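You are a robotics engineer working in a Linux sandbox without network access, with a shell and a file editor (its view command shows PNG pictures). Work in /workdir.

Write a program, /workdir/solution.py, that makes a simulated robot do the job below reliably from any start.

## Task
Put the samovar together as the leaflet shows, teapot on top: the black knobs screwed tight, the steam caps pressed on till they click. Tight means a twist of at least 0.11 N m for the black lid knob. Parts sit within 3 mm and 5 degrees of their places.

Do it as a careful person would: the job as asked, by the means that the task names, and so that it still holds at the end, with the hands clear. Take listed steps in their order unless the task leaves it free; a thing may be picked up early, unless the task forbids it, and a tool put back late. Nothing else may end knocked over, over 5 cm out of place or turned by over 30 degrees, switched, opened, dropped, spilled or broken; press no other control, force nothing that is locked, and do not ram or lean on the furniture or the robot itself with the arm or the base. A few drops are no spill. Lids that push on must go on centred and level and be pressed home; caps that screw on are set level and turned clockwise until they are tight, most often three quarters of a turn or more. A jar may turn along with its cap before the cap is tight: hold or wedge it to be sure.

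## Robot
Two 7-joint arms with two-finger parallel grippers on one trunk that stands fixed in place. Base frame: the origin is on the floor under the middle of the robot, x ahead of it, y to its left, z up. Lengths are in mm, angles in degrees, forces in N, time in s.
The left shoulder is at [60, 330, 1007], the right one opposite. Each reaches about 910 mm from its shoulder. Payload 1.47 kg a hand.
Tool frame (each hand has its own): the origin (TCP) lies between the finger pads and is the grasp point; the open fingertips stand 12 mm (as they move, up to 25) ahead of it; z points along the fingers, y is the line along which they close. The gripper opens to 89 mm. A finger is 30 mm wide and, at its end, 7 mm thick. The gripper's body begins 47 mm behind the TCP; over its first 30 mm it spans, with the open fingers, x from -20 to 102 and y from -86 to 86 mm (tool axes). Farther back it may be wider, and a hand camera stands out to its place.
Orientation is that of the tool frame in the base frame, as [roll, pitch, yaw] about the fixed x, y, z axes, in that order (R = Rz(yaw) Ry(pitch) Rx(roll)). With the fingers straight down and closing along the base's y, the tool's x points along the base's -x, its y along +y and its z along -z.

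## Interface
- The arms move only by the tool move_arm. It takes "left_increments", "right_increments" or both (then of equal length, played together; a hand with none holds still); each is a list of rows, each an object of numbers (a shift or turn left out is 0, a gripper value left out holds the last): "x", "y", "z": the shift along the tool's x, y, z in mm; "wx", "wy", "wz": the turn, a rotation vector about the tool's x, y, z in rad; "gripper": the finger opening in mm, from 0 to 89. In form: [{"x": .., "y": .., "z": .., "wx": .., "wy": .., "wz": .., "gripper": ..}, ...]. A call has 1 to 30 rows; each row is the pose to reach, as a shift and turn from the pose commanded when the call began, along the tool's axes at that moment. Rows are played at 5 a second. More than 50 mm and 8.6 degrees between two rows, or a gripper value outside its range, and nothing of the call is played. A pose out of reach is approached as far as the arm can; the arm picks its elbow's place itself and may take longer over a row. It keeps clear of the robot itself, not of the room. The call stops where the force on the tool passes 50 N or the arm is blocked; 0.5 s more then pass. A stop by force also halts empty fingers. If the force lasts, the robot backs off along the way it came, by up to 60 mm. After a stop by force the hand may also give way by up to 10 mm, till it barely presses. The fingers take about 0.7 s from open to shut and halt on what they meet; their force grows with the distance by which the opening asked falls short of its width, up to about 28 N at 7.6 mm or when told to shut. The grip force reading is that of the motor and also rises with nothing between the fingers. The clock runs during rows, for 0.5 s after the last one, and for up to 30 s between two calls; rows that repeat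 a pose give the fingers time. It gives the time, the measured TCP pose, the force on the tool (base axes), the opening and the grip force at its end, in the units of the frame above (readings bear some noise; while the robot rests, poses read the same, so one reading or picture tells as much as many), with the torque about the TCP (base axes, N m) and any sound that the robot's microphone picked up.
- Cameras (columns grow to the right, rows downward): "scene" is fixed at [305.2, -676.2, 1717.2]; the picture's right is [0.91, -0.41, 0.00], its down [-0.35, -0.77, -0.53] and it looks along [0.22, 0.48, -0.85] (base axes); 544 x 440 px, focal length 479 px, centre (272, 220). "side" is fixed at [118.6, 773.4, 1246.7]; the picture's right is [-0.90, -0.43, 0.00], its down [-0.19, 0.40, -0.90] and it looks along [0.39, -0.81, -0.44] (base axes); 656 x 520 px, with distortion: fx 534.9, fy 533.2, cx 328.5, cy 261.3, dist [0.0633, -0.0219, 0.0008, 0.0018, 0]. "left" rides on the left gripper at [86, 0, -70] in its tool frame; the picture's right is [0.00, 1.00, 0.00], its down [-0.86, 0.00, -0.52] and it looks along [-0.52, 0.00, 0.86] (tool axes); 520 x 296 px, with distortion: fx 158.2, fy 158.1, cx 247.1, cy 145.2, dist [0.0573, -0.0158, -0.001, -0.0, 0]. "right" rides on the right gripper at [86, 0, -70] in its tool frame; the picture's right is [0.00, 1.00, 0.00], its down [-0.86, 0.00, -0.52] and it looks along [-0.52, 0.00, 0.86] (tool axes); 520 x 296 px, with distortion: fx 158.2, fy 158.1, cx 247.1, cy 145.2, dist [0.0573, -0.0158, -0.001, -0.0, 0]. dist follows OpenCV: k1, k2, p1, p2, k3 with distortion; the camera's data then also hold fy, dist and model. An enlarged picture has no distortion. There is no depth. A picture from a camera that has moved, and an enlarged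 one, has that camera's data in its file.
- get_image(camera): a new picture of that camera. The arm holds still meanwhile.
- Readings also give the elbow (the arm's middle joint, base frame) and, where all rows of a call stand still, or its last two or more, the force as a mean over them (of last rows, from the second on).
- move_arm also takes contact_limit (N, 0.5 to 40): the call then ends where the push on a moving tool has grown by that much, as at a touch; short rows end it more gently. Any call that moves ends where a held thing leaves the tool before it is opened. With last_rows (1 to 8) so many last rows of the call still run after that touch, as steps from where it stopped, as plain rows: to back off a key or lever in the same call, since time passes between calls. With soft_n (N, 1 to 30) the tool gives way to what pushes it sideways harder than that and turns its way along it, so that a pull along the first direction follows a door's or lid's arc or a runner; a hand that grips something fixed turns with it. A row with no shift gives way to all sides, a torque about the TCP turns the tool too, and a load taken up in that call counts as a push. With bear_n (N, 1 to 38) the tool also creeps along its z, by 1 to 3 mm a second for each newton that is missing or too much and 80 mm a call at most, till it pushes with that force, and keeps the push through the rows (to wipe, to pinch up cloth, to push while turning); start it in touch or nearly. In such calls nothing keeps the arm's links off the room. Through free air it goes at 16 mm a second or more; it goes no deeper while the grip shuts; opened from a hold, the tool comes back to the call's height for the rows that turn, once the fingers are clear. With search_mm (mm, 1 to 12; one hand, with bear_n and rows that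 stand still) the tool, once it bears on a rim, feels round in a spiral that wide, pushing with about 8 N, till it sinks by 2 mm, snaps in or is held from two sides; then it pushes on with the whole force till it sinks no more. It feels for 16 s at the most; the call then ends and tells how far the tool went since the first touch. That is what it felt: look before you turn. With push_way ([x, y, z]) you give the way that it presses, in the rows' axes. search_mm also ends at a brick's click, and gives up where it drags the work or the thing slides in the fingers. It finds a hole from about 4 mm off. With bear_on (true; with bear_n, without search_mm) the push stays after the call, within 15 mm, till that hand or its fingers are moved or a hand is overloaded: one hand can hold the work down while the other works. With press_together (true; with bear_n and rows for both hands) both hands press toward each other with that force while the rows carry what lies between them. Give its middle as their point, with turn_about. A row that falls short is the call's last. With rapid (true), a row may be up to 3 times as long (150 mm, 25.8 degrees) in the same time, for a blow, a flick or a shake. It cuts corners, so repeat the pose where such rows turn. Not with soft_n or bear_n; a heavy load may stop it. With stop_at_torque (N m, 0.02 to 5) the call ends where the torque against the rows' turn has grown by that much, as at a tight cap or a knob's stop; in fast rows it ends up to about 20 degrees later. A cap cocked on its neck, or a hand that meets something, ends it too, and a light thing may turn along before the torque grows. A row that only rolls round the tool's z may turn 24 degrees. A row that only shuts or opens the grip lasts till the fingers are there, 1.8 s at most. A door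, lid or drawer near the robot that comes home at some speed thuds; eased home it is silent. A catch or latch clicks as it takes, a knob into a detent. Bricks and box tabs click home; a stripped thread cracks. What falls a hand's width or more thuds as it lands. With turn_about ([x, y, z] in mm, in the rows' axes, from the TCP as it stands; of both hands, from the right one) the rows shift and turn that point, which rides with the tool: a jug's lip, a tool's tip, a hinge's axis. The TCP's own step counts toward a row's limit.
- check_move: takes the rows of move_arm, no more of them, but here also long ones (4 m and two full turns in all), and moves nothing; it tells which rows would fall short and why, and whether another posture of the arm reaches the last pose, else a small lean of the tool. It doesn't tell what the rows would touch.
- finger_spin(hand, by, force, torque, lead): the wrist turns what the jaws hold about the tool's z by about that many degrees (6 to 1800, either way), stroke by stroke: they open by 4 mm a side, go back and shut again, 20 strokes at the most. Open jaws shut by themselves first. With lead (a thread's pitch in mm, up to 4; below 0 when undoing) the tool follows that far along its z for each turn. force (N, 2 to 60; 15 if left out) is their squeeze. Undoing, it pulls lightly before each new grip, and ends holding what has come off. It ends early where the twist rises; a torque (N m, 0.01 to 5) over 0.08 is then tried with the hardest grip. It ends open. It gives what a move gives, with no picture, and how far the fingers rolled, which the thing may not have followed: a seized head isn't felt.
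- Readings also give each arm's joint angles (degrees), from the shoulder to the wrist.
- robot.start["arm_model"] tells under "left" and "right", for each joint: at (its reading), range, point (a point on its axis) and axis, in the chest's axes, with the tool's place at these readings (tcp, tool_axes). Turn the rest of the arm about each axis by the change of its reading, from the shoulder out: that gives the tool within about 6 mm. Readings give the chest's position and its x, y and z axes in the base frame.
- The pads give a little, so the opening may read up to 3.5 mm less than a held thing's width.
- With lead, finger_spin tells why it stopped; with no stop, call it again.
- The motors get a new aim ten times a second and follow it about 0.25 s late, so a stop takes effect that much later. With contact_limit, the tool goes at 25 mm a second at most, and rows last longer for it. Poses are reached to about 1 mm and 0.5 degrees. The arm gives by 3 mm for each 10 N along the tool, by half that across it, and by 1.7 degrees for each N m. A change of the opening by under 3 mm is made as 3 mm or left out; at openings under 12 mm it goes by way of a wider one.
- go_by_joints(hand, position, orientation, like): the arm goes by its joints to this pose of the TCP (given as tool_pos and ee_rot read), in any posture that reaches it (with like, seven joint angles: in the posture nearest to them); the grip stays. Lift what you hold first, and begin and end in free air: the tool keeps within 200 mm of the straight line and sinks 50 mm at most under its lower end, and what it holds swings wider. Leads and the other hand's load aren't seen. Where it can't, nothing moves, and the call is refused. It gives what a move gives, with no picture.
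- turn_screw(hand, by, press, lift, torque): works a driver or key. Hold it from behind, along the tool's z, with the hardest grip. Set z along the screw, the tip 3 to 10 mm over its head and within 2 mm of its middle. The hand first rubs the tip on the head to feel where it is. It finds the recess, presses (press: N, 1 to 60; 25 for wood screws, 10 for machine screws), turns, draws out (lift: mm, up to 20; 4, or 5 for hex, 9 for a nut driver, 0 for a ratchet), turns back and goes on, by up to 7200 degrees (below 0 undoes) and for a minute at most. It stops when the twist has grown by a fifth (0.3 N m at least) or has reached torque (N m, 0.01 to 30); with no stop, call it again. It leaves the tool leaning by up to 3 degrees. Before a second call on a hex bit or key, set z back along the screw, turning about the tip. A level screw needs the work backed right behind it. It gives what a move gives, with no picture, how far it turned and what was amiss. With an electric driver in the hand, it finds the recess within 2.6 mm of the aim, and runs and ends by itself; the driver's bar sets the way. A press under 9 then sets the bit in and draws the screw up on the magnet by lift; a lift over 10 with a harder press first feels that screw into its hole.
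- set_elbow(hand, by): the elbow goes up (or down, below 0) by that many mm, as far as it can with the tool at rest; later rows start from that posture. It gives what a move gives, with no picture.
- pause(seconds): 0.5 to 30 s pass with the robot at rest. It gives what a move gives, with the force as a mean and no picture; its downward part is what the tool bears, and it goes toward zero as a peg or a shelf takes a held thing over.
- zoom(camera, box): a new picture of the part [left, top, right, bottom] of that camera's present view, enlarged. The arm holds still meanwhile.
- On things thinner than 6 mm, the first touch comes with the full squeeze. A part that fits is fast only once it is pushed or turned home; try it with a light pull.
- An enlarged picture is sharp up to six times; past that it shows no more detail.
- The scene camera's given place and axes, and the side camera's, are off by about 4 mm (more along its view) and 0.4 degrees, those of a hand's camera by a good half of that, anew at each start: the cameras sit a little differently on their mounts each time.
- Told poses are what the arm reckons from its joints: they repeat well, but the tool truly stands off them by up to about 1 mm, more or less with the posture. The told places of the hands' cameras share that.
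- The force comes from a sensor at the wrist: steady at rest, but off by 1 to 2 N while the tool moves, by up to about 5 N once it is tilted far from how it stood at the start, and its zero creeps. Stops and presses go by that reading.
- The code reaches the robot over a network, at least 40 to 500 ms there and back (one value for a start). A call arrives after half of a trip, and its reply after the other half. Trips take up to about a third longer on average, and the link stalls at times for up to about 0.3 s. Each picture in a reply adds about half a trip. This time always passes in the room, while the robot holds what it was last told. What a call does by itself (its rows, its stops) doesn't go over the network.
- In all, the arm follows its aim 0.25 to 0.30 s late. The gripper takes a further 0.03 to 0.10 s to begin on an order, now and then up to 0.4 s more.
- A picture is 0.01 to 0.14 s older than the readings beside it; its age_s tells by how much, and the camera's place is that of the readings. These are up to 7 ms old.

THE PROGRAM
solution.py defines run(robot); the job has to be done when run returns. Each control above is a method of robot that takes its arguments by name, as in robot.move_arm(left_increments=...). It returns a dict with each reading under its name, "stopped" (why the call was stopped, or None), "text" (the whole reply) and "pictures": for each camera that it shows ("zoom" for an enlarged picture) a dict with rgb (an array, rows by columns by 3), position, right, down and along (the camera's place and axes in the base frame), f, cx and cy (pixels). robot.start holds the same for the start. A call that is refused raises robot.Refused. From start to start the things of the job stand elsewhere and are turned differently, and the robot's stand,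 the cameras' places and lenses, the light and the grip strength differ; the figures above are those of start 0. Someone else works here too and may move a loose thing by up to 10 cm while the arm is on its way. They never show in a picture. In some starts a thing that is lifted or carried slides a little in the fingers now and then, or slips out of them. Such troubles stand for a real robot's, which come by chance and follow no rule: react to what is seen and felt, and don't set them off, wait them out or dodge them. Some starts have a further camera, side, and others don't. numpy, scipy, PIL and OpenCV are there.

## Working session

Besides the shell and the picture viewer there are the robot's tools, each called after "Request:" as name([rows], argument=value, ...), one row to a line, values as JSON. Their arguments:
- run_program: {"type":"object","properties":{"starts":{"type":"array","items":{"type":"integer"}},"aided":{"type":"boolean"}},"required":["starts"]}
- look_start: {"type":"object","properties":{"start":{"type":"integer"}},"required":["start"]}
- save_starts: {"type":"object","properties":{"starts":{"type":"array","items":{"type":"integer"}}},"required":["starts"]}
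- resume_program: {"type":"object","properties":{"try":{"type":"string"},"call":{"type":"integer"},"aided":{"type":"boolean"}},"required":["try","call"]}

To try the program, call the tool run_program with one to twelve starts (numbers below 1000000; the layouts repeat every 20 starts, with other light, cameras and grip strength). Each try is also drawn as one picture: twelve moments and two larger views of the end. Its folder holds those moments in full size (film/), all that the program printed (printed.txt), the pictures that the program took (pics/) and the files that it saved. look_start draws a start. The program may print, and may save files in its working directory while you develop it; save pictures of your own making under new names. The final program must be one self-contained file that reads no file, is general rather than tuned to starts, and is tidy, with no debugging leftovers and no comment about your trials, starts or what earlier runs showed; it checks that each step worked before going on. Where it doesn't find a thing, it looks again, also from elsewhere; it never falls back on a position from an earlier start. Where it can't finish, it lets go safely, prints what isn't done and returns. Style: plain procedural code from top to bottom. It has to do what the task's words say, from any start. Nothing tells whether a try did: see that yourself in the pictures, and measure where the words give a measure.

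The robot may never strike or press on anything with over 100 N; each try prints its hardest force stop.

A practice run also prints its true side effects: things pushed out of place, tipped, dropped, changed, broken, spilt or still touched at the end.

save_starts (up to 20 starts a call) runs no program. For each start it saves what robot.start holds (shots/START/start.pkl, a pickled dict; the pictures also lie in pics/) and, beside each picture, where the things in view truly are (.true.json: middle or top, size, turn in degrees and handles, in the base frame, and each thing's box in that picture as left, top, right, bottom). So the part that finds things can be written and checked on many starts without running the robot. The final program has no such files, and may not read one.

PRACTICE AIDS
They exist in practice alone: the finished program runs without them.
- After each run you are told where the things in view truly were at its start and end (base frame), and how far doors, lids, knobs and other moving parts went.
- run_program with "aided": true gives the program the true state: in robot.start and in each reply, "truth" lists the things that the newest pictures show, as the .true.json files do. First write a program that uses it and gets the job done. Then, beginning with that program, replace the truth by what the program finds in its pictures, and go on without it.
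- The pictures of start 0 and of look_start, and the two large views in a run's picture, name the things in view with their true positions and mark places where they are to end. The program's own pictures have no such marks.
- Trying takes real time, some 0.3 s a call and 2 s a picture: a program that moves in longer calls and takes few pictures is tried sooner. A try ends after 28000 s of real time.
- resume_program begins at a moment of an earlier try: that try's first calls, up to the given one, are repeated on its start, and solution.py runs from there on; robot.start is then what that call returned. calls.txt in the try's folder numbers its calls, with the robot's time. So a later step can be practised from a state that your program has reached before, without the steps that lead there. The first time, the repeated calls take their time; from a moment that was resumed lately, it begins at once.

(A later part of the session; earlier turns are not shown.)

```bash
cd /workdir; cat dev/e_find.py dev/f_look.py
```

```text
# ---------------------------------------------------------------- finding things by their colours

# How much a pixel speaks for a material. The pixel is: hidden, table, shade, dark, light, yellow, red, brown, green.
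EVIDENCE = {
    "brass": (0, -1, -0.2, -0.1, 0.0, 1.0, -0.2, -0.2, -0.3),
    "copper": (0, -1, 0.1, 0.0, -0.3, -0.5, 1.0, 0.4, -1.0),
    "brown": (0, -1, 0.0, 0.1, -0.2, -1.0, 0.2, 1.0, -1.0),
    "black": (0, -1, 0.5, 1.0, 0.2, -0.5, -1.0, -0.4, -0.5),
    "steel": (0, -0.5, 0.1, 0.3, 1.0, -0.5, -1.0, -0.5, -0.7),
    "green": (0, -1, 0.0, 0.0, 0.2, -0.7, -1.0, -1.0, 1.0),
    "paper": (0, -1, -0.5, 0.5, 1.0, 0.3, 0.3, 0.3, 0.3),
}
WEIGHTS = np.array(list(EVIDENCE.values()), np.float32)
SIZES = {name: float(np.prod(np.ptp(cloud, axis=0)) ** (1 / 3)) for name, cloud in CLOUDS.items()}


def skin(solids, spacing):
    """Points all over the solids, each with the number of its material."""
    points = [surface([item], spacing) for item in solids]
    return np.vstack(points), np.repeat([list(EVIDENCE).index(item["colour"]) for item in solids],
                                        [len(each) for each in points])


SKINS = {name: skin(solids, SIZES[name] / 16) for name, solids in SHAPES.items()}


def tints(view):
    """Each pixel's brightness, redness and greenness, on a scale of ratios."""
    logs = np.log(cv2.GaussianBlur(view["rgb"].astype(np.float32), (0, 0), 0.8) + 6)
    return logs @ np.array([[1 / 3, 1, -0.5], [1 / 3, 0, 1], [1 / 3, -1, -0.5]], np.float32)


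def table_grid(low, high, spacing):
    return np.stack(np.meshgrid(*np.arange(low[0], high[0], spacing)[None], *np.arange(low[1], high[1], spacing)[None],
                                [cell.table]), -1)[:, :, 0]


def table_tint(views):
    """The tint of the blue table top in a camera's pictures."""
    grid, seen = table_grid((200, -600), (850, 600), 8).reshape(-1, 3), []
    for view in views:
        pixels, depth = project(view, grid)
        seen.append(sample(tints(view), pixels[in_picture(view, pixels) & (depth > 50)]))
    seen = np.vstack(seen)
    seen = seen[seen[:, 0] > np.percentile(seen[:, 0], 20)]
    bluest = np.median(seen[seen[:, 1] < np.percentile(seen[:, 1], 40)], axis=0)
    return np.median(seen[(abs(seen - bluest) < (0.4, 0.12, 0.05)).all(1)], axis=0)


def pixel_kinds(view):
    if "kinds" not in view:
        bright, red, green = np.moveaxis(tints(view) - view["tint"], -1, 0)
        plain = (abs(red) < 0.17) & (abs(green) < 0.055)
        tests = [plain & (bright > -0.45), plain, (green > 0.055) & (red < 0.3),
                 (red > 0.45) & (green > 0.045) | (red > 0.3) & (green > 0.09), (red > 0.75) & (green <= 0.045),
                 (red > 0.25) & (green < -0.04), bright < -0.35]
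        view["kinds"] = np.select(tests, [1, 2, 8, 5, 6, 7, 3], 4).astype(np.uint8)
    return view["kinds"]


def measure_table(views):
    """Note how far the table top reaches."""
    grid = table_grid((0, -1000), (1200, 1000), 5)
    blue = np.zeros(grid.shape[:2], bool)
    for view in views:
        pixels, depth = project(view, grid)
        blue |= in_picture(view, pixels) & (depth > 50) & (sample(np.float32(pixel_kinds(view) == 1), pixels) > 0.9)
    patches = ndimage.label(ndimage.binary_opening(blue, iterations=3))[0]
    top = grid[patches == np.bincount(patches.ravel())[1:].argmax() + 1]
    cell.top = np.percentile(top[:, :2], [0.2, 99.8], axis=0)


def over_table(point, margin=0.0):
    return bool(((point[:2] > cell.top[0] + margin) & (point[:2] < cell.top[1] - margin)).all())


def rays(view, pixels, height):
    """Where the rays through pixels meet a level."""
    local = np.concatenate([(pixels + 0.5 - (view["cx"], view["cy"])) / view["f"], np.ones_like(pixels[..., :1])], -1)
    ways, eye = local @ view["camera"][:3, :3].T, view["camera"][:3, 3]
    return eye + ways * (height - eye[2]) / np.minimum(ways[..., 2:], -1e-3)


def unexplained(view, known):
    """The kinds of the pixels that show the table, or something on it that is not among the known things."""
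    rows, columns = view["rgb"].shape[:2]
    spots = rays(view, np.stack(np.meshgrid(np.arange(columns), np.arange(rows)), -1), cell.table)[..., :2]
    covered = np.uint8(((spots < cell.top[0] + 4) | (spots > cell.top[1] - 4)).any(-1))
    for item in view["hand"] + [item for thing in known for item in posed(SHAPES[thing.name], thing.pose)]:
        pixels, depth = project(view, surface([item], 15))
        if (depth > 15).any():
            hull = cv2.convexHull(np.int32(pixels[depth > 15].clip(-5000, 5000)))
            cv2.fillConvexPoly(covered, hull, 1)
            cv2.polylines(covered, [hull], True, 1, 6)
    return pixel_kinds(view) * (1 - covered)


def agreement(scenes, name, pose, shifts):
    """For each shift of a thing, how much its pixels speak for it, and how many of them tell anything."""
    points, materials = place(pose, SKINS[name][0]), SKINS[name][1]
    total, count = np.zeros(len(shifts)), np.zeros(len(shifts))
    for view, kinds in scenes:
        pixels, depth = project(view, points)
        if not in_picture(view, pixels).any() or depth.min() < 20:
            continue
        order = np.argsort(depth)
        cells = np.floor(pixels[order] * depth.mean() / view["f"] * 10 / SIZES[name]) @ (1, 4096)
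        _, first, members = np.unique(cells, return_index=True, return_counts=True)
        front = order[first[members > 1]]
        spots = project(view, points[front] + shifts[:, None])[0]
        index = np.round(spots).astype(int).clip(0, np.array(kinds.shape[::-1]) - 1)
        seen = kinds[index[..., 1], index[..., 0]] * in_picture(view, spots)
        total += WEIGHTS[materials[front], seen].sum(1)
        count += (seen > 0).sum(1)
    return total, count


def likely_spots(scenes, name, height):
    """Places at a height over which a thing's colours show, the clearest first."""
    weights, found = WEIGHTS[np.unique(SKINS[name][1])].max(0).clip(-0.3), []
    for view, kinds in scenes:
        width = int(0.7 * SIZES[name] * view["f"] / (view["camera"][2, 3] - cell.table)) | 1
        image = cv2.blur(cv2.blur(weights[kinds], (width, width)), (width // 2 | 1, width // 2 | 1))
        peaks = np.argwhere((image == ndimage.maximum_filter(image, 2 * width)) & (image > 0.12))
        found += [(image[row, column], rays(view, np.array([column, row]), height)) for row, column in peaks]
    spots = []
    for _, spot in sorted(found, key=lambda item: -item[0]):
        if over_table(spot) and all(length(spot - other) > 0.4 * SIZES[name] for other in spots):
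            spots.append(spot)
    return spots[:7]


def resting(name, pose):
    """The pose raised or lowered until the thing touches the table."""
    return raised(pose, cell.table - place(pose, CLOUDS[name])[:, 2].min())


def rests(name):
    """The ways in which a thing can lie on a table, upright first."""
    cloud = CLOUDS[name] - CLOUDS[name].mean(0)
    azimuths = range(0, 360, 15) if SYMMETRY[name] < ROUND else [0]
    poses = [[turn(y=tilt) @ turn(z=azimuth) for azimuth in azimuths] for tilt in range(0, 181, 2)]
    heights = np.array([[-(cloud @ pose[2, :3]).min() for pose in row] for row in poses])
    found = [np.eye(4)]
    for row, column in np.argwhere(heights <= ndimage.minimum_filter(heights, (9, 5), mode=("nearest", "wrap"))):
        if all(poses[row][column][2] @ (other @ turn(z=360 / SYMMETRY[name] * half))[2] < 0.97
               for other in found for half in (0, 1)):
            found.append(poses[row][column])
    return found


def shift_grid(reach, count):
    steps = np.linspace(-reach, reach, count)
    return np.stack(np.meshgrid(steps, steps, [0.0]), -1).reshape(-1, 3)


def best_placing(scenes, name, poses, reach):
    """Of the poses, each shifted about by up to reach, the one that the colours speak for most."""
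    shifts = shift_grid(reach, 9)
    scores = np.array([agreement(scenes, name, pose, shifts)[0] for pose in poses])
    which, where = np.unravel_index(scores.argmax(), scores.shape)
    return scores.max(), shift(*shifts[where]) @ poses[which]


def stud_turn(views, pose):
    """The lid's pose turned so that its studs lie where steel shows on the brass."""
    angles = np.arange(0, 360, 2)
    spots = np.array([place(pose @ turn(z=angle) @ STUDS[0], [(0, 0, 17), (0, 0, 20)]) for angle in angles])
    paler = np.zeros(len(angles))
    for view in views:
        pixels = project(view, spots)[0]
        red = np.where(in_picture(view, pixels, 2).all(1), sample(tints(view)[..., 1], pixels).mean(1), np.nan)
        paler += np.nan_to_num(np.minimum(np.roll(red, 5), np.roll(red, -5)) - red).clip(0, 0.6)
    return pose @ turn(z=angles[paler.reshape(2, -1).sum(0).argmax()])


def lay_on_edges(views, name, pose, slack, known):
    """Fit a thing that rests on the table to its edges in some views. Gives its pose and the share of edges found."""
    middle = place(pose, CLOUDS[name].mean(0))
    views = [view for view in views if in_picture(view, project(view, place(pose, CLOUDS[name]))[0]).mean() > 0.3]
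    cover = [item for thing in known for item in posed(SHAPES[thing.name], thing.pose)]
    upright = lean(pose) < 5
    freedom = (slack, slack, 0 if upright and SYMMETRY[name] == ROUND else 6, 0 if upright else 3)
    level = np.cross(UP, pose[:3, 2]) / max(length(pose[:2, 2]), 1e-6)

    def varied(values):
        return resting(name, shift(*middle + (*values[:2], 0)) @ turn(z=values[2]) @ turn(*level * values[3])
                       @ shift(*-middle) @ pose)

    values, share = adjust(views, SHAPES[name], lambda values: [varied(values)] * len(views), freedom, cover)
    return varied(values), share


def guesses(scenes, name, fallen):
    """Poses of a thing that the colours speak for, the likeliest first; none is much like another."""
    size, centre, options = SIZES[name], CLOUDS[name].mean(0), []
    for spot in likely_spots(scenes, name, cell.table + min(HEIGHTS[name], size) / 2):
        near = [(view, kinds) for view, kinds in scenes if in_picture(view, project(view, spot)[0], -size / 2)]
        for rest in rests(name) if fallen else [np.eye(4)]:
            angles = range(0, 360 // SYMMETRY[name] if lean(rest) % 180 < 1 else 360, 15)
            for first in range(0, len(angles), 6):
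                poses = [resting(name, shift(*spot) @ turn(z=angle) @ rest @ shift(*-centre))
                         for angle in angles[first:first + 6]]
                pose = best_placing(near, name, poses, 0.6 * size)[1]
                poses = [swung(pose, place(pose, centre), angle) for angle in (0, -4, 4, -8, 8)]
                options.append(best_placing(near, name, poses, 0.12 * size))
    kept = []
    for _, pose in sorted(options, key=lambda option: -option[0]):
        axes = slice(2, 3) if SYMMETRY[name] == ROUND or name == "lid" else slice(0, 3)
        if all(length(pose[:3, 3] - other[:3, 3]) > size / 3 or abs(pose - other)[:3, axes].max() > 0.3
               for other in kept):
            kept.append(pose)
    return kept


def find(name, views, known, fallen=False):
    """A thing's pose on the table, among what the known things leave unexplained in the views; or None."""
    scenes = [(view, unexplained(view, known)) for view in views]
    best, best_merit = None, 0.0
    for pose in guesses(scenes, name, fallen)[:10 if fallen else 4]:
        pose, share = lay_on_edges(views, name, pose, SIZES[name] / 8, known)
        total, count = agreement(scenes, name, pose, np.zeros((1, 3)))
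        colour = total[0] / (count[0] + 15)
        if DEBUG: print('     cand',name,'col %.2f share %.2f n %d'%(colour,share,count[0]),desc(pose))
        if colour > 0.15 and share > 0.35 and colour + share > best_merit:
            best, best_merit = pose, colour + share
    return stud_turn(views, best) if name == "lid" and best is not None else best


# ---------------------------------------------------------------- looking

def camera_pose(picture):
    pose = shift(*picture["position"])
    pose[:3, :3] = np.column_stack([picture["right"], picture["down"], picture["along"]])
    pose[:3, :3] = Rotation.from_matrix(pose[:3, :3]).as_matrix()
    return pose


def look_at(arm, points, margin=12.0):
    """An enlarged picture from a hand's camera that takes in the points."""
    whole = dict(arm.lens, camera=arm.pose @ arm.mount)
    pixels, depth = project(whole, points)
    size = np.array(whole["rgb"].shape[1::-1], float)
    border = margin * whole["f"] / max(np.median(depth), 50)
    low, high = (pixels.min(0) - border).clip(0, size), (pixels.max(0) + border).clip(0, size)
    half = size / 2 * np.clip(((high - low) / size).max(), 1 / 6, 0.9)
    middle = ((low + high) / 2).clip(half, size - half)
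    box = [int(round(edge)) for edge in (*(middle - half), *(middle + half))]
    return dict(cell.robot.zoom(camera=arm.hand, box=box)["pictures"]["zoom"], camera=whole["camera"])


def screens(arm, *without):
    """What may stand between a hand's camera and the things that it looks at."""
    result = [block("grey", box[0:2], box[2:4], box[4:6], arm.pose) for box in hand_boxes(arm.opening)[:9]]
    for thing in others(*without):
        result += posed(SHAPES[thing.name], arm.pose @ arm.hold if thing is arm.load else thing.pose)
    return result


def viewpoint(point, azimuth, slant, distance, tilt=0.0):
    """The tool pose whose camera sees a point from an azimuth, slanted off the vertical."""
    eye = shift(*point) @ turn(z=azimuth) @ turn(y=slant) @ shift(z=distance)
    return shift(*eye[:3, 3]) @ downward(azimuth, tilt) @ shift(-86, 0, 70)


def calibrate(arm):
    """Look at the boiler from all sides to learn how the hand's camera sits, and where the boiler is."""
    boiler, views, balls = cell.boiler, [], scenery()
    middle = place(boiler.pose, [0, 0, 165])
    heading = bearing(middle - arm.shoulder)
    for spin, slant, distance, tilt in ((-145, 50, 230, -30), (-100, 5, 200, 30), (-50, 35, 230, -20), (0, 0, 200, 35),
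                                        (45, 10, 290, 0), (95, 45, 230, -25), (140, 0, 200, 25)):
        poses = [viewpoint(middle, heading + spin, slant - lack, distance, tilt * scale + lack)
                 for scale in (1, 0.6, 0.2) for lack in (0, 12, -12, 24, -24, 36)]
        poses = [pose for pose in poses if strain(arm, pose) < np.inf and free_gap(arm, pose, WIDEST, balls) > 20]
        if poses:
            travel(arm, poses[0], WIDEST)
            views.append(look_at(arm, place(boiler.pose, CLOUDS["boiler"][CLOUDS["boiler"][:, 2] > 60]), 5))
    correction, pose, share = fit_mount(views, boiler.pose)
    if len(views) < 4 or share < 0.4:
        raise Trouble(f"the {arm.hand} camera did not get a good look at the boiler")
    arm.mount, boiler.pose, cell.table = arm.mount @ correction, pose, pose[2, 3]
```

```bash
cd /workdir; cat dev/g_plan.py dev/h_work.py
```

```text
# ---------------------------------------------------------------- choosing a hand and a grip

ROUND = 24
TILTS = (0, 8, -8, 16, -16, 24, -24, 32, -32, 40)


def pinch(contact, width, depth, azimuths=(0,), tilts=TILTS, offset=0):
    """Where the pads take a part, how far apart, how much lower they reach, how the hand may stand, and how far
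    from their middle they take it."""
    return SimpleNamespace(**locals())


def part(title, symmetry, *pinches):
    """symmetry: the part looks the same after 1 / symmetry of a turn."""
    return SimpleNamespace(**locals())


PARTS = {
    "plug": part("tap plug", 2, pinch((0, 0, 47), 35.7, 12, (90,))),
    "pan": part("ash pan", 1, pinch((54, 0, 9.6), 16.5, 7, (180,), (62,)),
                pinch((-8, 0, 11), 50.6, 7.5, (0, 180), (0, 12, -12, 24))),
    "tube": part("fire tube", ROUND, pinch((0, 0, 132), 44, 18)),
    "basket": part("charcoal basket", ROUND, pinch((0, 0, 108), 42.6, 4.5)),
    "lid": part("samovar lid", 2, pinch((0, 0, 23), 52, 9, range(0, 180, 15))),
    "knob": part("lid knob", ROUND, pinch((0, 0, 19), 23, 8, offset=7)),
    "cap": part("steam cap", ROUND, pinch((0, 0, 8), 16, 5.5)),
    "crown": part("teapot crown", ROUND, pinch((0, 0, 49), 85, 12)),
    "teapot": part("teapot", 1, pinch((0, 0, 59), 55, 5, range(0, 360, 15))),
    "strainer": part("tea strainer", ROUND, pinch((0, 0, 40), 53, 4.5)),
    "teapot lid": part("teapot lid", ROUND, pinch((0, 0, 22), 16, 7.5)),
}


def alike(name, pose):
    """The poses in which a part looks as it does at this one."""
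    count = PARTS[name].symmetry
    return [pose @ turn(z=index * 360 / count) for index in range(count)]


def make_grip(name, spot, azimuth, tilt):
    """The tool's pose in a part's frame, at the part and drawn back to look at it."""
    sine, cosine = abs(np.sin(np.radians(tilt))), np.cos(np.radians(tilt))
    inward = min(15, spot.depth / max(2 * sine, 1e-6))
    overlap = (spot.depth - inward * sine) / cosine
    pose = (shift(*spot.contact) @ downward(azimuth, tilt)
            @ shift(np.sign(tilt) * (15 - inward) or spot.offset, 0, overlap - fingertip(spot.width)))
    near = backed(pose, spot.depth + 14)
    over = raised(near, max(HEIGHTS[name] + 22 - place(near, [0, 0, fingertip(spot.width)])[2], 0))
    return SimpleNamespace(pose=pose, near=near, over=over, contact=np.array(spot.contact, float), width=spot.width,
                           wide=min(spot.width + 16, WIDEST), slack=min(spot.width + 7, WIDEST))


def grips(name):
    """The ways to hold a part that keep the rest of the hand off it, each with its cost."""
    for spot in PARTS[name].pinches:
        for tilt in spot.tilts:
            for azimuth in spot.azimuths:
                grip = make_grip(name, spot, azimuth, tilt)
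                if all(box_gap(grip.pose, hand_boxes(spot.width + slack), balls_of(name, np.eye(4))) > gap
                       for slack, gap in ((6, 1.5), (16, 3))):
                    yield abs(tilt) / 5, grip


def backed(pose, distance):
    return pose @ shift(z=-distance)


def drawn_out(goal, pose, distance):
    return shift(*(goal.way * distance)) @ pose


def peeking(goal, tool):
    """The tool moved on past a goal, so that its camera sees that behind a wide load."""
    return shift(*(-goal.peek * tool[:2, 0] / length(tool[:2, 0]))) @ tool


def crowding(arm, poses, opening, balls):
    """What it costs to have the hand so near to other things."""
    if min(table_gap(pose, hand_boxes(opening)) for pose in poses) < 1:
        return np.inf
    gap = 14
    for pose in poses:
        gap = min(gap, arm_gap(arm, pose, opening, balls))
        if gap < 1:
            return np.inf
    return (14 - gap) ** 2 / 8


def cheapest(options, further, patience=5):
    """Of (cost, item) pairs the best one, once further(item) -> (cost, result) is added."""
    best = np.inf, None
    for cost, item in sorted(options, key=lambda option: option[0]):
        if cost >= best[0] or patience == 0:
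            break
        more, result = further(item)
        patience -= more < np.inf
        if cost + more < best[0]:
            best = cost + more, result
    return best


def start_stations(pose, grip):
    return [pose @ grip.pose, pose @ grip.near, pose @ grip.over, raised(pose @ grip.pose, 30)]


def end_stations(goal, pose, grip):
    way_in = [drawn_out(goal, pose, distance) @ grip.pose for distance in np.linspace(0, goal.entry + 15, 3)]
    return way_in + [pose @ grip.near, backed(pose @ grip.near, 25), peeking(goal, way_in[-1])]


def best_start(arm, name, standing, grip, balls):
    """The cheapest way to take a thing with a grip: its cost, and the thing's pose as the grip sees it."""
    options = [(max(strain(arm, tool) for tool in start_stations(pose, grip)), pose)
               for pose in alike(name, standing)]
    return cheapest(options, lambda pose: (crowding(arm, start_stations(pose, grip), grip.wide, balls), pose))


def best_end(arm, name, goal, grip, balls):
    """The cheapest way to bring a part to a goal with a grip: its cost, and the part's pose there."""
    def cost(pose):
        astray = 0 if goal.side is None else abs(wrap(bearing((pose @ grip.pose)[:3, 0]) - goal.side))
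        return max(strain(arm, tool) for tool in end_stations(goal, pose, grip)) + (astray / 12) ** 2

    def room(pose):
        if box_gap(drawn_out(goal, pose, goal.entry + 15), part_box(name), balls) < 5:
            return np.inf, pose
        return crowding(arm, end_stations(goal, pose, grip), grip.slack, balls), pose

    return cheapest([(cost(pose), pose) for pose in alike(name, goal.pose)], room)


def ways_home(name, goal, balls):
    """The hands and grips that can bring a part to a goal, each with its cost and the part's pose there."""
    ways = []
    for cost, grip in grips(name):
        for arm in cell.arms.values():
            more, end = best_end(arm, name, goal, grip, balls)
            if end is not None:
                ways.append((cost + more, SimpleNamespace(arm=arm, grip=grip, goal=goal, end=end)))
    return ways


def best_move(thing, pose, ways, balls):
    """The best of those ways for a thing that stands at a pose, or None."""
    def rate(way):
        cost, start = best_start(way.arm, thing.name, pose, way.grip, balls)
        return cost, SimpleNamespace(thing=thing, start=start, **vars(way))

    return cheapest(ways, rate)[1]


def spot_goal(pose):
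    return SimpleNamespace(pose=pose, entry=0, way=UP, side=None, peek=0)


def free_spots(thing, facing, near, balls):
    """Poses on the table, turned like facing, with room round them; those next to a point come first."""
    low = balls[balls[:, 2] < cell.table + HEIGHTS[thing.name] + 60]
    taken = cKDTree(low[:, :2])
    grid = np.stack(np.meshgrid(np.arange(-300, 301, 20), np.arange(-400, 401, 20)), -1).reshape(-1, 2)
    tried = []
    for spot in near[:2] + grid[np.argsort(np.linalg.norm(grid, axis=1))]:
        pose = shift(*spot, cell.table) @ turn(z=bearing(facing[:3, 0]))
        foot = place(pose, CLOUDS[thing.name][::7])[:, :2]
        if (all(length(spot - other) > 25 for other in tried) and cell.top.find_simplex(spot) >= 0
                and taken.query(foot)[0].min() > 24 and taken.query(spot)[0] > 30):
            tried.append(spot)
            yield pose


def moves_home(thing, goal, balls):
    """The move that takes a thing to its goal, or two with a stop on the table between them, or none."""
    ways = ways_home(thing.name, goal, balls)
    direct = best_move(thing, thing.pose, ways, balls)
    if direct or not ways:
        return [direct] if direct else []
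    for spot in islice(free_spots(thing, goal.pose, drawn_out(goal, goal.pose, goal.entry + 30)[:3, 3], balls), 40):
        second = best_move(thing, spot, ways, balls)
        first = second and best_move(thing, thing.pose, ways_home(thing.name, spot_goal(spot), balls), balls)
        if first:
            return [first, second]
    return []


def room_left(moves, balls):
    """How far the balls are from the hands and their loads at the ends of such moves."""
    gaps = []
    for move in moves:
        tools = start_stations(move.start, move.grip) + end_stations(move.goal, move.end, move.grip)
        gaps += [arm_gap(move.arm, tool, move.grip.wide, balls) for tool in tools]
        gaps += [box_gap(tool @ inverse(move.grip.pose), part_box(move.thing.name), balls) for tool in tools[4:7]]
    return min(gaps)


def move_aside(thing, moves):
    """A move that takes a thing out of the way of those moves, or None."""
    balls = scenery(thing)
    spots = (spot for spot in free_spots(thing, thing.pose, thing.pose[:3, 3], balls)
             if room_left(moves, balls_of(thing.name, spot)) > 28)
    for spot in islice(spots, 12):
        move = best_move(thing, thing.pose, ways_home(thing.name, spot_goal(spot), balls), balls)
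        if move:
            return move
    return None


def next_move(thing, goal):
    """What to move now so that a thing gets to its goal: itself, or another part that is in the way."""
    moves = moves_home(thing, goal, scenery(thing))
    if moves:
        return moves[0]
    loose = [other for other in others(thing) if other.name in PARTS and not other.fitted]
    moves = moves_home(thing, goal, scenery(thing, *loose))
    gaps = [room_left(moves, balls_of(other.name, other.pose, 6)) if moves else np.inf for other in loose]
    for index in np.argsort(gaps):
        aside = gaps[index] < 20 and move_aside(loose[index], moves)
        if aside:
            return aside
    raise Trouble("no hand can bring it to its place")


# ---------------------------------------------------------------- taking and putting

NUDGES = ((0, 0), (0, 0), (1, 0), (-1, 0), (0, 1), (0, -1), (1.4, 1.4), (-1.4, -1.4), (1.4, -1.4), (-1.4, 1.4))


def locate(arm, thing):
    """Look closely at a loose thing and correct its pose. Tells whether it was there."""
    view = look_at(arm, place(thing.pose, CLOUDS[thing.name]), 16)
    spin = 0 if PARTS[thing.name].symmetry == ROUND else 4
    pose, share = fit(view, SHAPES[thing.name], thing.pose, (6, 6, 0.3, 0, 0, spin), screens(arm, thing), search=14)
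    if share > 0.45:
        thing.pose = pose
    return share > 0.45


def check_hold(arm):
    """See how the load sits between the fingers."""
    name, pose = arm.load.name, arm.pose @ arm.hold
    view = look_at(arm, place(pose, CLOUDS[name]), 12)
    about = arm.pose @ shift(*place(arm.hold, arm.grip.contact))
    best, best_share = pose, 0.0
    for swing in (0, 8, -8, 18, -18):
        guess = about @ turn(y=swing) @ inverse(about) @ pose
        found, share = fit(view, SHAPES[name], guess, (2, 0.5, 2, 0.7, 4, 2), screens(arm, arm.load), 9, about)
        if share > best_share:
            best, best_share = found, share
        if share > 0.58:
            break
    if best_share < 0.38:
        raise Trouble("it is not in the fingers as it should be")
    arm.hold = inverse(arm.pose) @ best


def pick_up(move):
    arm, thing, grip = move.arm, move.thing, move.grip
    thing.pose = move.start
    travel(arm, thing.pose @ grip.over, grip.wide)
    if not locate(arm, thing):
        thing.missing = True
        raise Trouble("it is not where it was")
    glide(arm, thing.pose @ grip.over, thing.pose @ grip.near)
    if play(arm, [thing.pose @ grip.pose] * 2, contact_limit=3)["stopped"]:
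        raise Trouble("the fingers met something")
    fingers(arm, 0)
    if not -5 < arm.opening - grip.width < 2:
        raise Trouble("the fingers did not close on it")
    arm.load, arm.grip, arm.hold = thing, grip, inverse(arm.pose) @ thing.pose
    arm.hold[1, 3] -= place(arm.hold, grip.contact)[1]
    glide(arm, raised(arm.aim, 30))
    check_hold(arm)


def let_go(arm):
    arm.load.pose, grip = arm.pose @ arm.hold, arm.grip
    fingers(arm, grip.slack)
    arm.load = None
    glide(arm, backed(arm.aim, length(grip.near[:3, 3] - grip.pose[:3, 3]) + 25))


def set_down(arm, pose):
    travel(arm, raised(pose, 22) @ inverse(arm.hold))
    check_hold(arm)
    glide(arm, raised(pose, 8) @ inverse(arm.hold))
    play(arm, [raised(pose, -5) @ inverse(arm.hold)], 5, contact_limit=2)
    thing = arm.load
    let_go(arm)
    thing.pose = shift(*thing.pose[:2, 3], cell.table) @ turn(z=bearing(thing.pose[:3, 0]))


def sight(arm, goal):
    """Look at the parts that are to take the load and correct their poses. Gives the correction."""
    guides = [thing for thing in cell.things if thing.fitted and thing.name in goal.guides]
    about = shift(*goal.mouth)
    solids = [item for thing in guides for item in posed(SHAPES[thing.name], inverse(about) @ thing.pose)]
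    view = look_at(arm, place(about, ring(goal.span, 0, 10)), 6)
    spin = 3 if "lid" in goal.guides else 0
    pose, share = fit(view, solids, about, (2, 2, 0.6, 0, 0, spin), screens(arm, *guides), search=5)
    if share < 0.35:
        raise Trouble("the samovar is not where it was")
    drift = pose @ inverse(about)
    for thing in guides:
        thing.pose = raised(drift @ thing.pose, -drift[2, 3])
    goal.mouth = np.r_[pose[:2, 3], goal.mouth[2]]
    return drift


def shortfall(arm, goal, seat):
    """How far the load still is from home."""
    return ((arm.pose @ arm.hold)[:3, 3] - seat[:3, 3]) @ goal.way


def slide_home(arm, goal, seat):
    """Line the load up before its seat and slide it in; where it catches, look again and try a little to the side.
    Gives the seat as it was seen."""
    def tool(distance, aside=(0, 0)):
        across = np.column_stack([(1, 0, 0), np.cross(goal.way, (1, 0, 0))]) @ aside
        return shift(*across) @ drawn_out(goal, seat, distance) @ inverse(arm.hold)

    height = seat[2, 3]
    travel(arm, peeking(goal, tool(goal.entry + 15)))
    for nudge in NUDGES:
        seat = sight(arm, goal) @ raised(seat, height - seat[2, 3])
        if goal.peek:
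            glide(arm, tool(goal.entry + 15))
        check_hold(arm)
        glide(arm, tool(goal.entry + 8, nudge), tool(goal.entry + 3, nudge))
        for force in (4, 8):
            play(arm, [tool(-6, nudge)], 8, contact_limit=force)
            if abs(shortfall(arm, goal, seat) - goal.proud) > 1.5:
                check_hold(arm)
            print('   shortfall %.1f'%shortfall(arm, goal, seat), nudge, force)
            if shortfall(arm, goal, seat) < goal.proud + 1.8:
                return seat
            if shortfall(arm, goal, seat) > goal.entry - 4:
                break
        clear = drawn_out(goal, arm.aim, goal.entry + 15 - shortfall(arm, goal, seat))
        glide(arm, clear, peeking(goal, clear))
    raise Trouble("it does not slide home")


def inspect(arm, thing, seat):
    """See that a part sits as it should now that the fingers are off it."""
    view = look_at(arm, place(seat, CLOUDS[thing.name]))
    spin = 0 if PARTS[thing.name].symmetry == ROUND else 3
    pose, share = fit(view, SHAPES[thing.name], seat, (2, 2, 1.5, 1, 1, spin), screens(arm, thing), search=5)
    error = difference(seat, pose)
    thing.pose = moved(seat, error * [1, 1, 0, 0, 0, 1])
    if share < 0.35 or length(error[:3]) > 3 or length(error[3:]) > 4:
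        thing.missing = share < 0.35
        raise Trouble("it does not sit right")
```

```bash
cd /workdir; cat dev/i_fasten.py dev/y_job.py dev/hooks.py dev/tools.py test/m5.py; cat show.sh dev/load.py
```

```text
# ---------------------------------------------------------------- screwing and pressing

TIGHT = 0.16
PITCH = 1.0


def swing_room(arm, point, sense):
    """How far the hand can swing round a knob one way before the fingers get near the chimney."""
    cloud = np.vstack([place(thing.pose, surface(SHAPES[thing.name], 2)) for thing in others() if thing.fitted])
    near = cloud[np.linalg.norm(cloud - point, axis=1) < 110]
    balls = np.column_stack([near, np.zeros(len(near))])
    for angle in range(4, 68, 4):
        poses = [raised(swung(arm.aim, point, sense * angle), height) for height in (0, -3)]
        if any(strain(arm, pose) == np.inf or arm_gap(arm, pose, opening, balls) < 2
               for pose in poses for opening in (arm.grip.width, arm.grip.slack)):
            break
    return sense * (angle - 4)


def screw_tight(arm):
    """Turn the knob in the fingers clockwise, stroke by stroke, until the wrist feels that it is tight."""
    def stroke(start, end, press):
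        angles = np.linspace(start, end, int(abs(end - start) / 8) + 2)[1:]
        depths = press + (turned + (start - angles).clip(0)) * PITCH / 360
        return [swung(raised(middle, -depth), point, each) for each, depth in zip(angles, depths)]

    def twist():
        return arm.torque[2] + np.cross(arm.pose[:3, 3] - point, arm.force)[2] / 1000

    middle, point = arm.pose, (arm.pose @ arm.hold)[:3, 3]
    first, last = swing_room(arm, point, 1), swing_room(arm, point, -1)
    angle, turned, careful, unloaded = 0.0, 0.0, 0, twist()
    while turned < 1500 and first - last > 10:
        if angle - last < 2:
            fingers(arm, arm.grip.slack)
            glide(arm, *stroke(angle, first, 0))
            angle, unloaded = first, twist()
            fingers(arm, 0)
            if abs(arm.opening - arm.grip.width) > 4:
                raise Trouble("it left the fingers")
        if careful > 0:
            play(arm, stroke(angle, angle - 3, 0) * 2)
            careful -= 1
        elif play(arm, stroke(angle, last, 0.4), stop_at_torque=0.06)["stopped"]:
            careful = 3
        now = difference(middle, arm.pose)[5]
        angle, turned = now, turned + angle - now
        if careful: print('   turned %.0f angle %.0f'%(turned,angle),first,last,arm.pose[:3,3],arm.force,arm.torque,'%.3f'%(twist()-unloaded))
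        if twist() - unloaded >= TIGHT:
            arm.hold = inverse(arm.pose) @ shift(*point[:2], point[2] - turned * PITCH / 360) @ turn(z=now)
            return
        if twist() - unloaded > 0.05:
            careful = 3
    raise Trouble("it does not get tight")


def square_lid(arm, goal):
    """Tightening a knob turns the lid a little: lead it back by that knob."""
    lid = fitted("lid")
    for _ in range(3):
        fingers(arm, arm.grip.slack)
        sight(arm, goal)
        angle = np.clip(wrap(bearing(cell.boiler.pose[:3, 0]) - bearing(lid.pose[:3, 0]), 180), -6, 6)
        if abs(angle) < 1.2:
            return
        back = swung(np.eye(4), lid.pose[:3, 3], angle)
        fingers(arm, 0)
        play(arm, [back @ arm.aim] * 3, contact_limit=10)
        for thing in cell.things:
            if thing.fitted and thing.name in goal.guides:
                thing.pose = back @ thing.pose


def press_on(arm, seat):
    """Press the cap in the fingers home; failing that, press it with the shut fingertips."""
    play(arm, [raised(seat, -9) @ inverse(arm.hold)], 1.5, contact_limit=24)
    play(arm, [raised(arm.pose, 1)])


# ---------------------------------------------------------------- the job

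def step(name, host, seat, entry, guides, mouth, span, side=None, way=UP, peek=0, proud=0):
    """A part and what it sits on. In that host's frame: its seat, how far it slides to get there, the parts that
    lead it in, where and how widely to look at those, the side for the camera and the way back out; then how far
    to move on to see past it, and how far it stands proud until it is fastened."""
    return SimpleNamespace(**locals())


ON_LID, CHIMNEY = ("lid", "knob", "cap"), ("tube", "basket")
LEAFLET = [
    step("plug", "boiler", TAP_AT @ shift(z=75.6) @ turn(z=90), 24, ("boiler",), (-108, 0, 95), 30, side=180),
    step("pan", "boiler", shift(0, -34.4, 13.2) @ turn(z=-90), 84, ("boiler",), (0, -53, 22), 40, way=(0, -1, 0)),
    step("tube", "boiler", shift(z=70), 105, ("boiler",), (0, 0, 140), 50),
    step("basket", "tube", shift(z=45), 100, ("tube",), (0, 0, 145), 30),
    step("lid", "boiler", shift(z=168), 59, CHIMNEY, (0, 0, 227), 28, peek=75),
    *[step("knob", "lid", stud @ shift(z=10.5), 11, ON_LID, (0, 0, 15), 66, bearing(stud[:2, 3]), proud=3.8)
      for stud in STUDS],
    *[step("cap", "lid", vent @ shift(z=10.5), 9, ON_LID, (0, 0, 15), 66, bearing(vent[:2, 3]), proud=3.5)
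      for vent in VENTS],
    step("crown", "lid", shift(z=30), 29, CHIMNEY, (0, 0, 55), 28, peek=35),
    step("teapot", "crown", shift(z=36) @ turn(z=90), 14, ("crown",), (0, 0, 45), 45),
    step("strainer", "teapot", shift(z=29), 34, ("teapot",), (0, 0, 55), 42),
    step("teapot lid", "strainer", shift(z=37), 7, ("teapot", "strainer"), (0, 0, 35), 42),
]


def fitted(name):
    return next(thing for thing in cell.things if thing.name == name and thing.fitted)


def goal_of(task):
    """A step in the base frame."""
    host = fitted(task.host).pose
    goal = SimpleNamespace(**vars(task))
    goal.pose, goal.mouth, goal.way = host @ task.seat, place(host, task.mouth), host[:3, :3] @ task.way
    if task.name == "lid":
        goal.pose[:2, 3] = goal.mouth[:2] = fitted("tube").pose[:2, 3]
    if task.name == "teapot":
        goal.pose[:3, :3] = (cell.boiler.pose @ task.seat)[:3, :3]
    if task.side is not None:
        goal.side = task.side + bearing(host[:3, 0])
    return goal


def mount_part(move):
    """Put the part in the fingers in its place and fasten it."""
    arm, thing, goal = move.arm, move.thing, move.goal
    cell.heard = ""
    seat = slide_home(arm, goal, move.end)
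    if thing.name == "knob":
        screw_tight(arm)
        thing.pose, thing.fitted = seat, True
        arm.hold = inverse(arm.pose) @ seat
        square_lid(arm, goal)
        seat = thing.pose
    if thing.name == "cap":
        press_on(arm, seat)
        print('   heard', cell.heard)
    let_go(arm)
    inspect(arm, thing, seat)
    thing.fitted = True


def set_up(robot):
    start = robot.start
    cell.robot, cell.things, cell.working, cell.table, cell.heard = robot, [], None, 740.0, ""
    cell.arms = {hand: SimpleNamespace(hand=hand, load=None, hold=None) for hand in HANDS}
    note(start)
    for hand, arm in cell.arms.items():
        arm.shoulder = np.array(start["chest position"]) + start["arm_model"][hand]["point"][0]
        arm.aim, arm.lens = arm.pose, start["pictures"][hand]
        arm.mount = inverse(arm.pose) @ camera_pose(arm.lens)

# ---- development hooks
import os,builtins
LOG=open('log.txt','w',buffering=1)
def print(*a):
    builtins.print(*a,file=LOG)
    if str(a[0]).startswith(('TROUBLE','SKIP','ERROR','ALL DONE','Not done','Trouble','Done')): builtins.print(*a)
DEV=SimpleNamespace(joints=[],n=0,calls=0,views=[],truth=[],label='')
STD={'stopped','text','pictures','truth','time_s','chest position','chest axes'}
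class Proxy:
    def __init__(s,r): s.r=r; s.start=r.start; s.Refused=r.Refused
    def __getattr__(s,name):
        f=getattr(s.r,name)
        def g(**kw):
            r=f(**kw); DEV.calls+=1; DEV.last=r
            if r.get('truth') is not None and name in('zoom','get_image'): DEV.truth=r['truth']
            if 'left_tool_pos' in r:
                h='left' if 'left_increments' in kw or kw.get('hand')=='left' else 'right' if 'right_increments' in kw or kw.get('hand')=='right' else (cell.working.hand if cell.working else 'left')
                DEV.joints.append((DEV.calls,name,h,r[h+'_tool_pos'],r[h+'_ee_rot'],r[h+'_joint angles'],r[h+'_elbow'],r['time_s']))
                rows=kw.get(h+'_increments',[]); opt={k:v for k,v in kw.items() if 'incr' not in k}
                extra={k:v for k,v in r.items() if k not in STD and not k.startswith(('left_','right_','left j','right j','stopped in'))}
                if set(opt)-{'stop_at_torque'} or r['stopped'] or extra or (rows and 'x' not in rows[0] and sys._getframe(2).f_code.co_name!='screw_tight'):
                    print(f"    #{DEV.calls} t{r['time_s']:.0f} {name} {h} n{len(rows)} {opt} p{r[h+'_tool_pos']} F{r.get(h+'_mean force',r[h+'_contact_force'])} T{r[h+'_torque']} o{r[h+'_opening']} g{r[h+'_grip_force']}",(r['stopped'] or '').split('; the commanded')[0].replace('the force on the tool changed by as much as was asked','touch')[:200],extra or '')
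            return r
        return g
_fit=fit
def fit(view,solids,pose,freedom,screens=(),search=0.0,about=None):
    p,share=_fit(view,solids,pose,freedom,screens,search,about)
    who=sys._getframe(1).f_code.co_name
    if who not in('fit_mount','<listcomp>') and not getattr(DEV,'quiet',0):
        DEV.n+=1; d=difference(pose,p)
        print(f"  fit{DEV.n} #{DEV.calls} {who} {DEV.label} share {share:.2f} d{d} -> {desc(p)}")
        overlay(view,[(solids,p,screens)],1,f"{DEV.n} {who} {DEV.label} {share:.2f}").save(f'fit{DEV.n:03d}.jpg',quality=88)
        DEV.views.append((DEV.n,who,DEV.label,{k:v for k,v in view.items() if k not in('slopes','edge maps')},pose,p,cell.working.pose if cell.working else None))
    return p,share
def save_state(tag):
    st={k:v for k,v in vars(cell).items() if k!='robot'}
    pickle.dump((st,DEV.calls),open(f'state_{tag}.pkl','wb')); print(f'  == state {tag} at call {DEV.calls}')
def load_state(robot,path):
    st,DEV.calls=pickle.load(open(path,'rb')); vars(cell).update(st); cell.robot=robot; cell.heard=''; note(robot.start)
def show_truth(*names):
    for t in DEV.truth:
        if NAMES[t['name']] in names: print('     truth',NAMES[t['name']],t['centre'],'yaw',t['yaw'],'tilt',t['tilt'],t['foot_top_z'])
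def all_truth(robot):
    return list(robot.start['truth'])

_fm=fit_mount
def fit_mount(views,boiler,screens=()):
    m,p,s=_fm(views,boiler,screens); print('  fit_mount',len(views),'views share %.2f'%s,difference(np.eye(4),m),desc(p))
    DEV.views.append((0,'mount','',[{k:v for k,v in view.items() if k not in('slopes','edge maps')} for view in views],m,p,None))
    return m,p,s
def truth_refind(thing):
    cell.robot.get_image(camera=cell.working.hand)
    c=[truth_pose(t) for t in DEV.truth if NAMES[t['name']]==thing.name]
    thing.pose=min(c,key=lambda p:length(p[:3,3]-thing.pose[:3,3])); print('  refound',desc(thing.pose))
import os, pickle, glob, json, time, sys
from PIL import Image, ImageDraw
np.set_printoptions(precision=2, suppress=True, linewidth=170)
DEBUG=0
def as_view(c):
    v=dict(c); T=np.eye(4); T[:3,:3]=np.column_stack([c['right'],c['down'],c['along']]); T[:3,3]=c['position']; v['camera']=T; return v
def overlay(view,items,scale=2,label='',gamma=.7):
    im=(255*(view['rgb']/255.)**gamma).astype(np.uint8)
    I=Image.fromarray(im).resize((int(im.shape[1]*scale),int(im.shape[0]*scale)),Image.BICUBIC); D=ImageDraw.Draw(I)
    for it in items:
        solids,pose=it[:2]; scr=it[2] if len(it)>2 else ()
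        pts,px,n=edges_in_view(view,solids,pose,scr)
        if not len(pts): continue
        o,w=match_edges(view,px,n,2.5)
        for p,oo,ww in zip((px+.5)*scale,o,w):
            D.ellipse([p[0]-.8,p[1]-.8,p[0]+.8,p[1]+.8],fill=(0,255,0) if abs(oo)<1.3 and ww>.5 else (255,0,0))
    D.text((3,2),label,fill=(255,255,0))
    return I
def sheet(ims,out='/workdir/pics/m.png',W=2000):
    x=y=h=0; pos=[]
    for i in ims:
        if x+i.width>W: x=0;y+=h;h=0
        pos.append((x,y)); x+=i.width+2; h=max(h,i.height+2)
    M=Image.new('RGB',(min(W,max(p[0]+i.width for p,i in zip(pos,ims))),y+h))
    for i,p in zip(ims,pos): M.paste(i,p)
    M.save(out)
NAMES={'ash pan':'pan','samovar tap plug':'plug','copper fire tube':'tube','charcoal basket':'basket','brass samovar lid':'lid','brass teapot crown':'crown','green teapot':'teapot','tea strainer':'strainer','green teapot lid':'teapot lid','black lid knob':'knob','copper steam cap':'cap','brass samovar boiler':'boiler','samovar leaflet':'leaflet'}
def rzmap(views,poses,solids,rr,zz,ppm=8,screens=()):
    """edge response of circles (r, z), over the views"""
    r=np.arange(rr[0],rr[1],1/ppm*2); z=np.arange(zz[1],zz[0],-1/ppm*2)
    R,Z=np.meshgrid(r,z); tot=np.zeros(R.shape); cnt=np.zeros(R.shape)
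    for v,T in zip(views,poses):
        for a in np.linspace(0,2*np.pi,40,endpoint=False):
            P=np.stack([R*np.cos(a),R*np.sin(a),Z],-1); px=project(v,place(T,P))[0]
            w=project(v,place(T,P+[-np.sin(a)*.2,np.cos(a)*.2,0]))[0]-px; n=w[...,::-1]*[1,-1]/np.linalg.norm(w,axis=-1,keepdims=True)
            s=edge_strength(v,px,n); ok=in_picture(v,px,2)
            tot+=ok*s/(s+12); cnt+=ok
    M=tot/np.maximum(cnt,cnt.max()*.5)
    pk=(M==ndimage.maximum_filter(M,7))&(M>M.max()*.45)
    peaks=sorted([(round(M[i,j],2),round(R[i,j],2),round(Z[i,j],2)) for i,j in zip(*np.nonzero(pk))],reverse=True)[:12]
    im=cv2.applyColorMap((255*M/M.max()).astype(np.uint8),cv2.COLORMAP_INFERNO)[...,::-1]
    I=Image.fromarray(cv2.resize(im,None,fx=2,fy=2)); D=ImageDraw.Draw(I,'RGBA')
    for a in range(int(rr[0])//10*10,int(rr[1]),10): x=(a-rr[0])*ppm; D.line([x,0,x,I.height],fill=(255,255,255,40)); D.text((x+1,I.height-12),str(a))
    for a in range(int(zz[0])//10*10,int(zz[1]),10): y=(zz[1]-a)*ppm; D.line([0,y,I.width,y],fill=(255,255,255,40)); D.text((1,y),str(a))
    for s in solids:
        if s['depth'] is None and np.allclose(s['at'][:2,3],0) and s['at'][2,2]>.99:
            D.polygon([((a-rr[0])*ppm+1,(zz[1]-b)*ppm+1) for a,b in s['outline']],outline=(0,255,255,160))
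    return I,[tuple(map(float,p)) for p in peaks]
YAW0={'lid':270,'teapot':180,'boiler':90}
def truth_pose(t):
    k=NAMES[t['name']]; yaw=t['yaw']+YAW0.get(k,0)
    if k=='boiler': return shift(t['centre'][0],t['centre'][1],t['foot_top_z'][0])@turn(z=yaw)@shift(36.7)
    if k=='leaflet': return shift(t['centre'][0]-96.5,t['centre'][1],t['foot_top_z'][0])
    return shift(t['centre'][0],t['centre'][1],t['foot_top_z'][0])@turn(z=yaw)
def shot_truth(s):
    T={}
    for f in sorted(glob.glob(f'/workdir/shots/{s}/pics/*.true.json')):
        for t in json.load(open(f))['things']: T[(t['name'],tuple(t['centre']))]=t
    return list(T.values())
def things_from(truths):
    cell.things=[SimpleNamespace(name=NAMES[t['name']],pose=truth_pose(t),missing=False,fitted='boiler' in t['name']) for t in truths]
    cell.boiler=[t for t in cell.things if t.name=='boiler'][0]
    if not any(t.name=='leaflet' for t in cell.things): cell.things.append(SimpleNamespace(name='leaflet',pose=cell.boiler.pose@shift(100,-290),fitted=False))
    cell.things.append(SimpleNamespace(name='ring',pose=cell.boiler.pose@shift(-187,-120),fitted=False))
    cell.top=Delaunay(cell.boiler.pose[:2,3]+[(-235,-560),(285,-560),(285,560),(-235,560)]); cell.wall=cell.boiler.pose[0,3]+325
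def desc(T): return '[%.1f %.1f %.1f | az %.1f lean %.1f]'%(*T[:3,3],bearing(T[:3,0]),min(lean(T),180-lean(T)))
import traceback
FROM=None
def run(robot):
    robot=Proxy(robot); t0=time.time()
    try:
        if FROM: load_state(robot,FROM[0]); first=FROM[1]
        else:
            first=0; set_up(robot); things_from(all_truth(robot)); print([t.name for t in cell.things])
            cell.working=cell.arms['left']; b=cell.boiler.pose[:3,3].copy(); views=[]
            for h,ys in (('right',(-150,-450)),('left',(150,450))):
                arm=cell.arms[h]
                for x,y in ((-125,ys[1]),(100,ys[1]),(175,ys[0]),(-125,ys[0])):
                    p=b+[x,y,0]; hd=bearing(p-arm.shoulder)
                    pose=min((viewpoint(p,hd,s,430/np.cos(np.radians(s)),15-s) for s in range(-40,21,5)),key=lambda q:strain(arm,q)+length(q[:2,3]+86*q[:2,0]-p[:2])/60)
                    travel(arm,pose,WIDEST)
                    z=robot.zoom(camera=h,box=[100,0,394,167])['pictures']['zoom']; views.append((dict(z,camera=arm.pose@arm.mount),h,arm.pose,DEV.truth))
                pickle.dump((views,robot.start),open('survey.pkl','wb'))
                m=cell.arms[h].mount; calibrate(cell.arms[h]); print('calibrated',h,difference(m,cell.arms[h].mount),desc(cell.boiler.pose))
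            save_state('cal')
        for i,task in list(enumerate(LEAFLET))[first:]:
            try:
                for attempt in range(8):
                    c=[t for t in cell.things if t.name==task.name and not t.fitted]
                    if not c:
                        for h in HANDS:
                            robot.get_image(camera=h); c+=[SimpleNamespace(name=task.name,pose=truth_pose(t),fitted=False,missing=False) for t in DEV.truth if NAMES[t['name']]==task.name and t['foot_top_z'][0]<745]
                        if not c: raise Trouble('unseen')
                        cell.things.append(c[0])
                    thing=c[0]; goal=goal_of(task); move=next_move(thing,goal); DEV.label=move.thing.name; arm=move.arm
                    print('STEP',i,move.thing.name,arm.hand,desc(move.start@move.grip.pose),desc(move.end@move.grip.pose),'real %.0f'%(time.time()-t0))
                    try:
                        pick_up(move)
                        if move.goal is goal: mount_part(move); show_truth(task.name,'lid'); break
                        set_down(arm,move.end)
                    except Trouble as e:
                        print('TROUBLE',e); save_state(f'{i}t{attempt}')
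                        robot.pause(seconds=1); v=robot.get_image(camera=arm.hand); show_truth(move.thing.name)
                        if 'where it was' in str(e) and not arm.load: truth_refind(move.thing); continue
                        robot.get_image(camera='scene'); show_truth(move.thing.name)
                        if arm.load and arm.opening>5: raise
                        arm.load=None; glide(arm,raised(arm.aim,40),opening=60); truth_refind(move.thing)
                        if abs(move.thing.pose[2,3]-740)>2 or [t for t in DEV.truth if NAMES[t['name']]==move.thing.name and t['tilt']>5]: raise
            except Trouble as e:
                print('SKIP',task.name,e)
                if cell.working.load or task.name not in('pan','plug','knob','cap'): raise
            save_state(i)
        park(cell.working); print('ALL DONE real %.0f'%(time.time()-t0))
    except Exception as e: open('error.txt','w').write(traceback.format_exc()); print('ERROR',repr(e)[:200])
    pickle.dump(DEV.views,open('views.pkl','wb')); pickle.dump(DEV.joints,open('joints.pkl','wb'))
#!/bin/bash
# show.sh run [from-pattern [to-pattern]]
f=$(ls -d /workdir/runs/$1*)/log.txt
sed -n "/${2:-.}/,/${3:-NEVERMATCH}/p" $f | grep -v "move_arm.* {} p" | cut -c1-${W:-200}
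import glob as _g
for _f in sorted(_g.glob('/workdir/dev/[a-y]_*.py'))+['/workdir/dev/tools.py']:
    exec(compile(open(_f).read(),_f,'exec'),globals())
```

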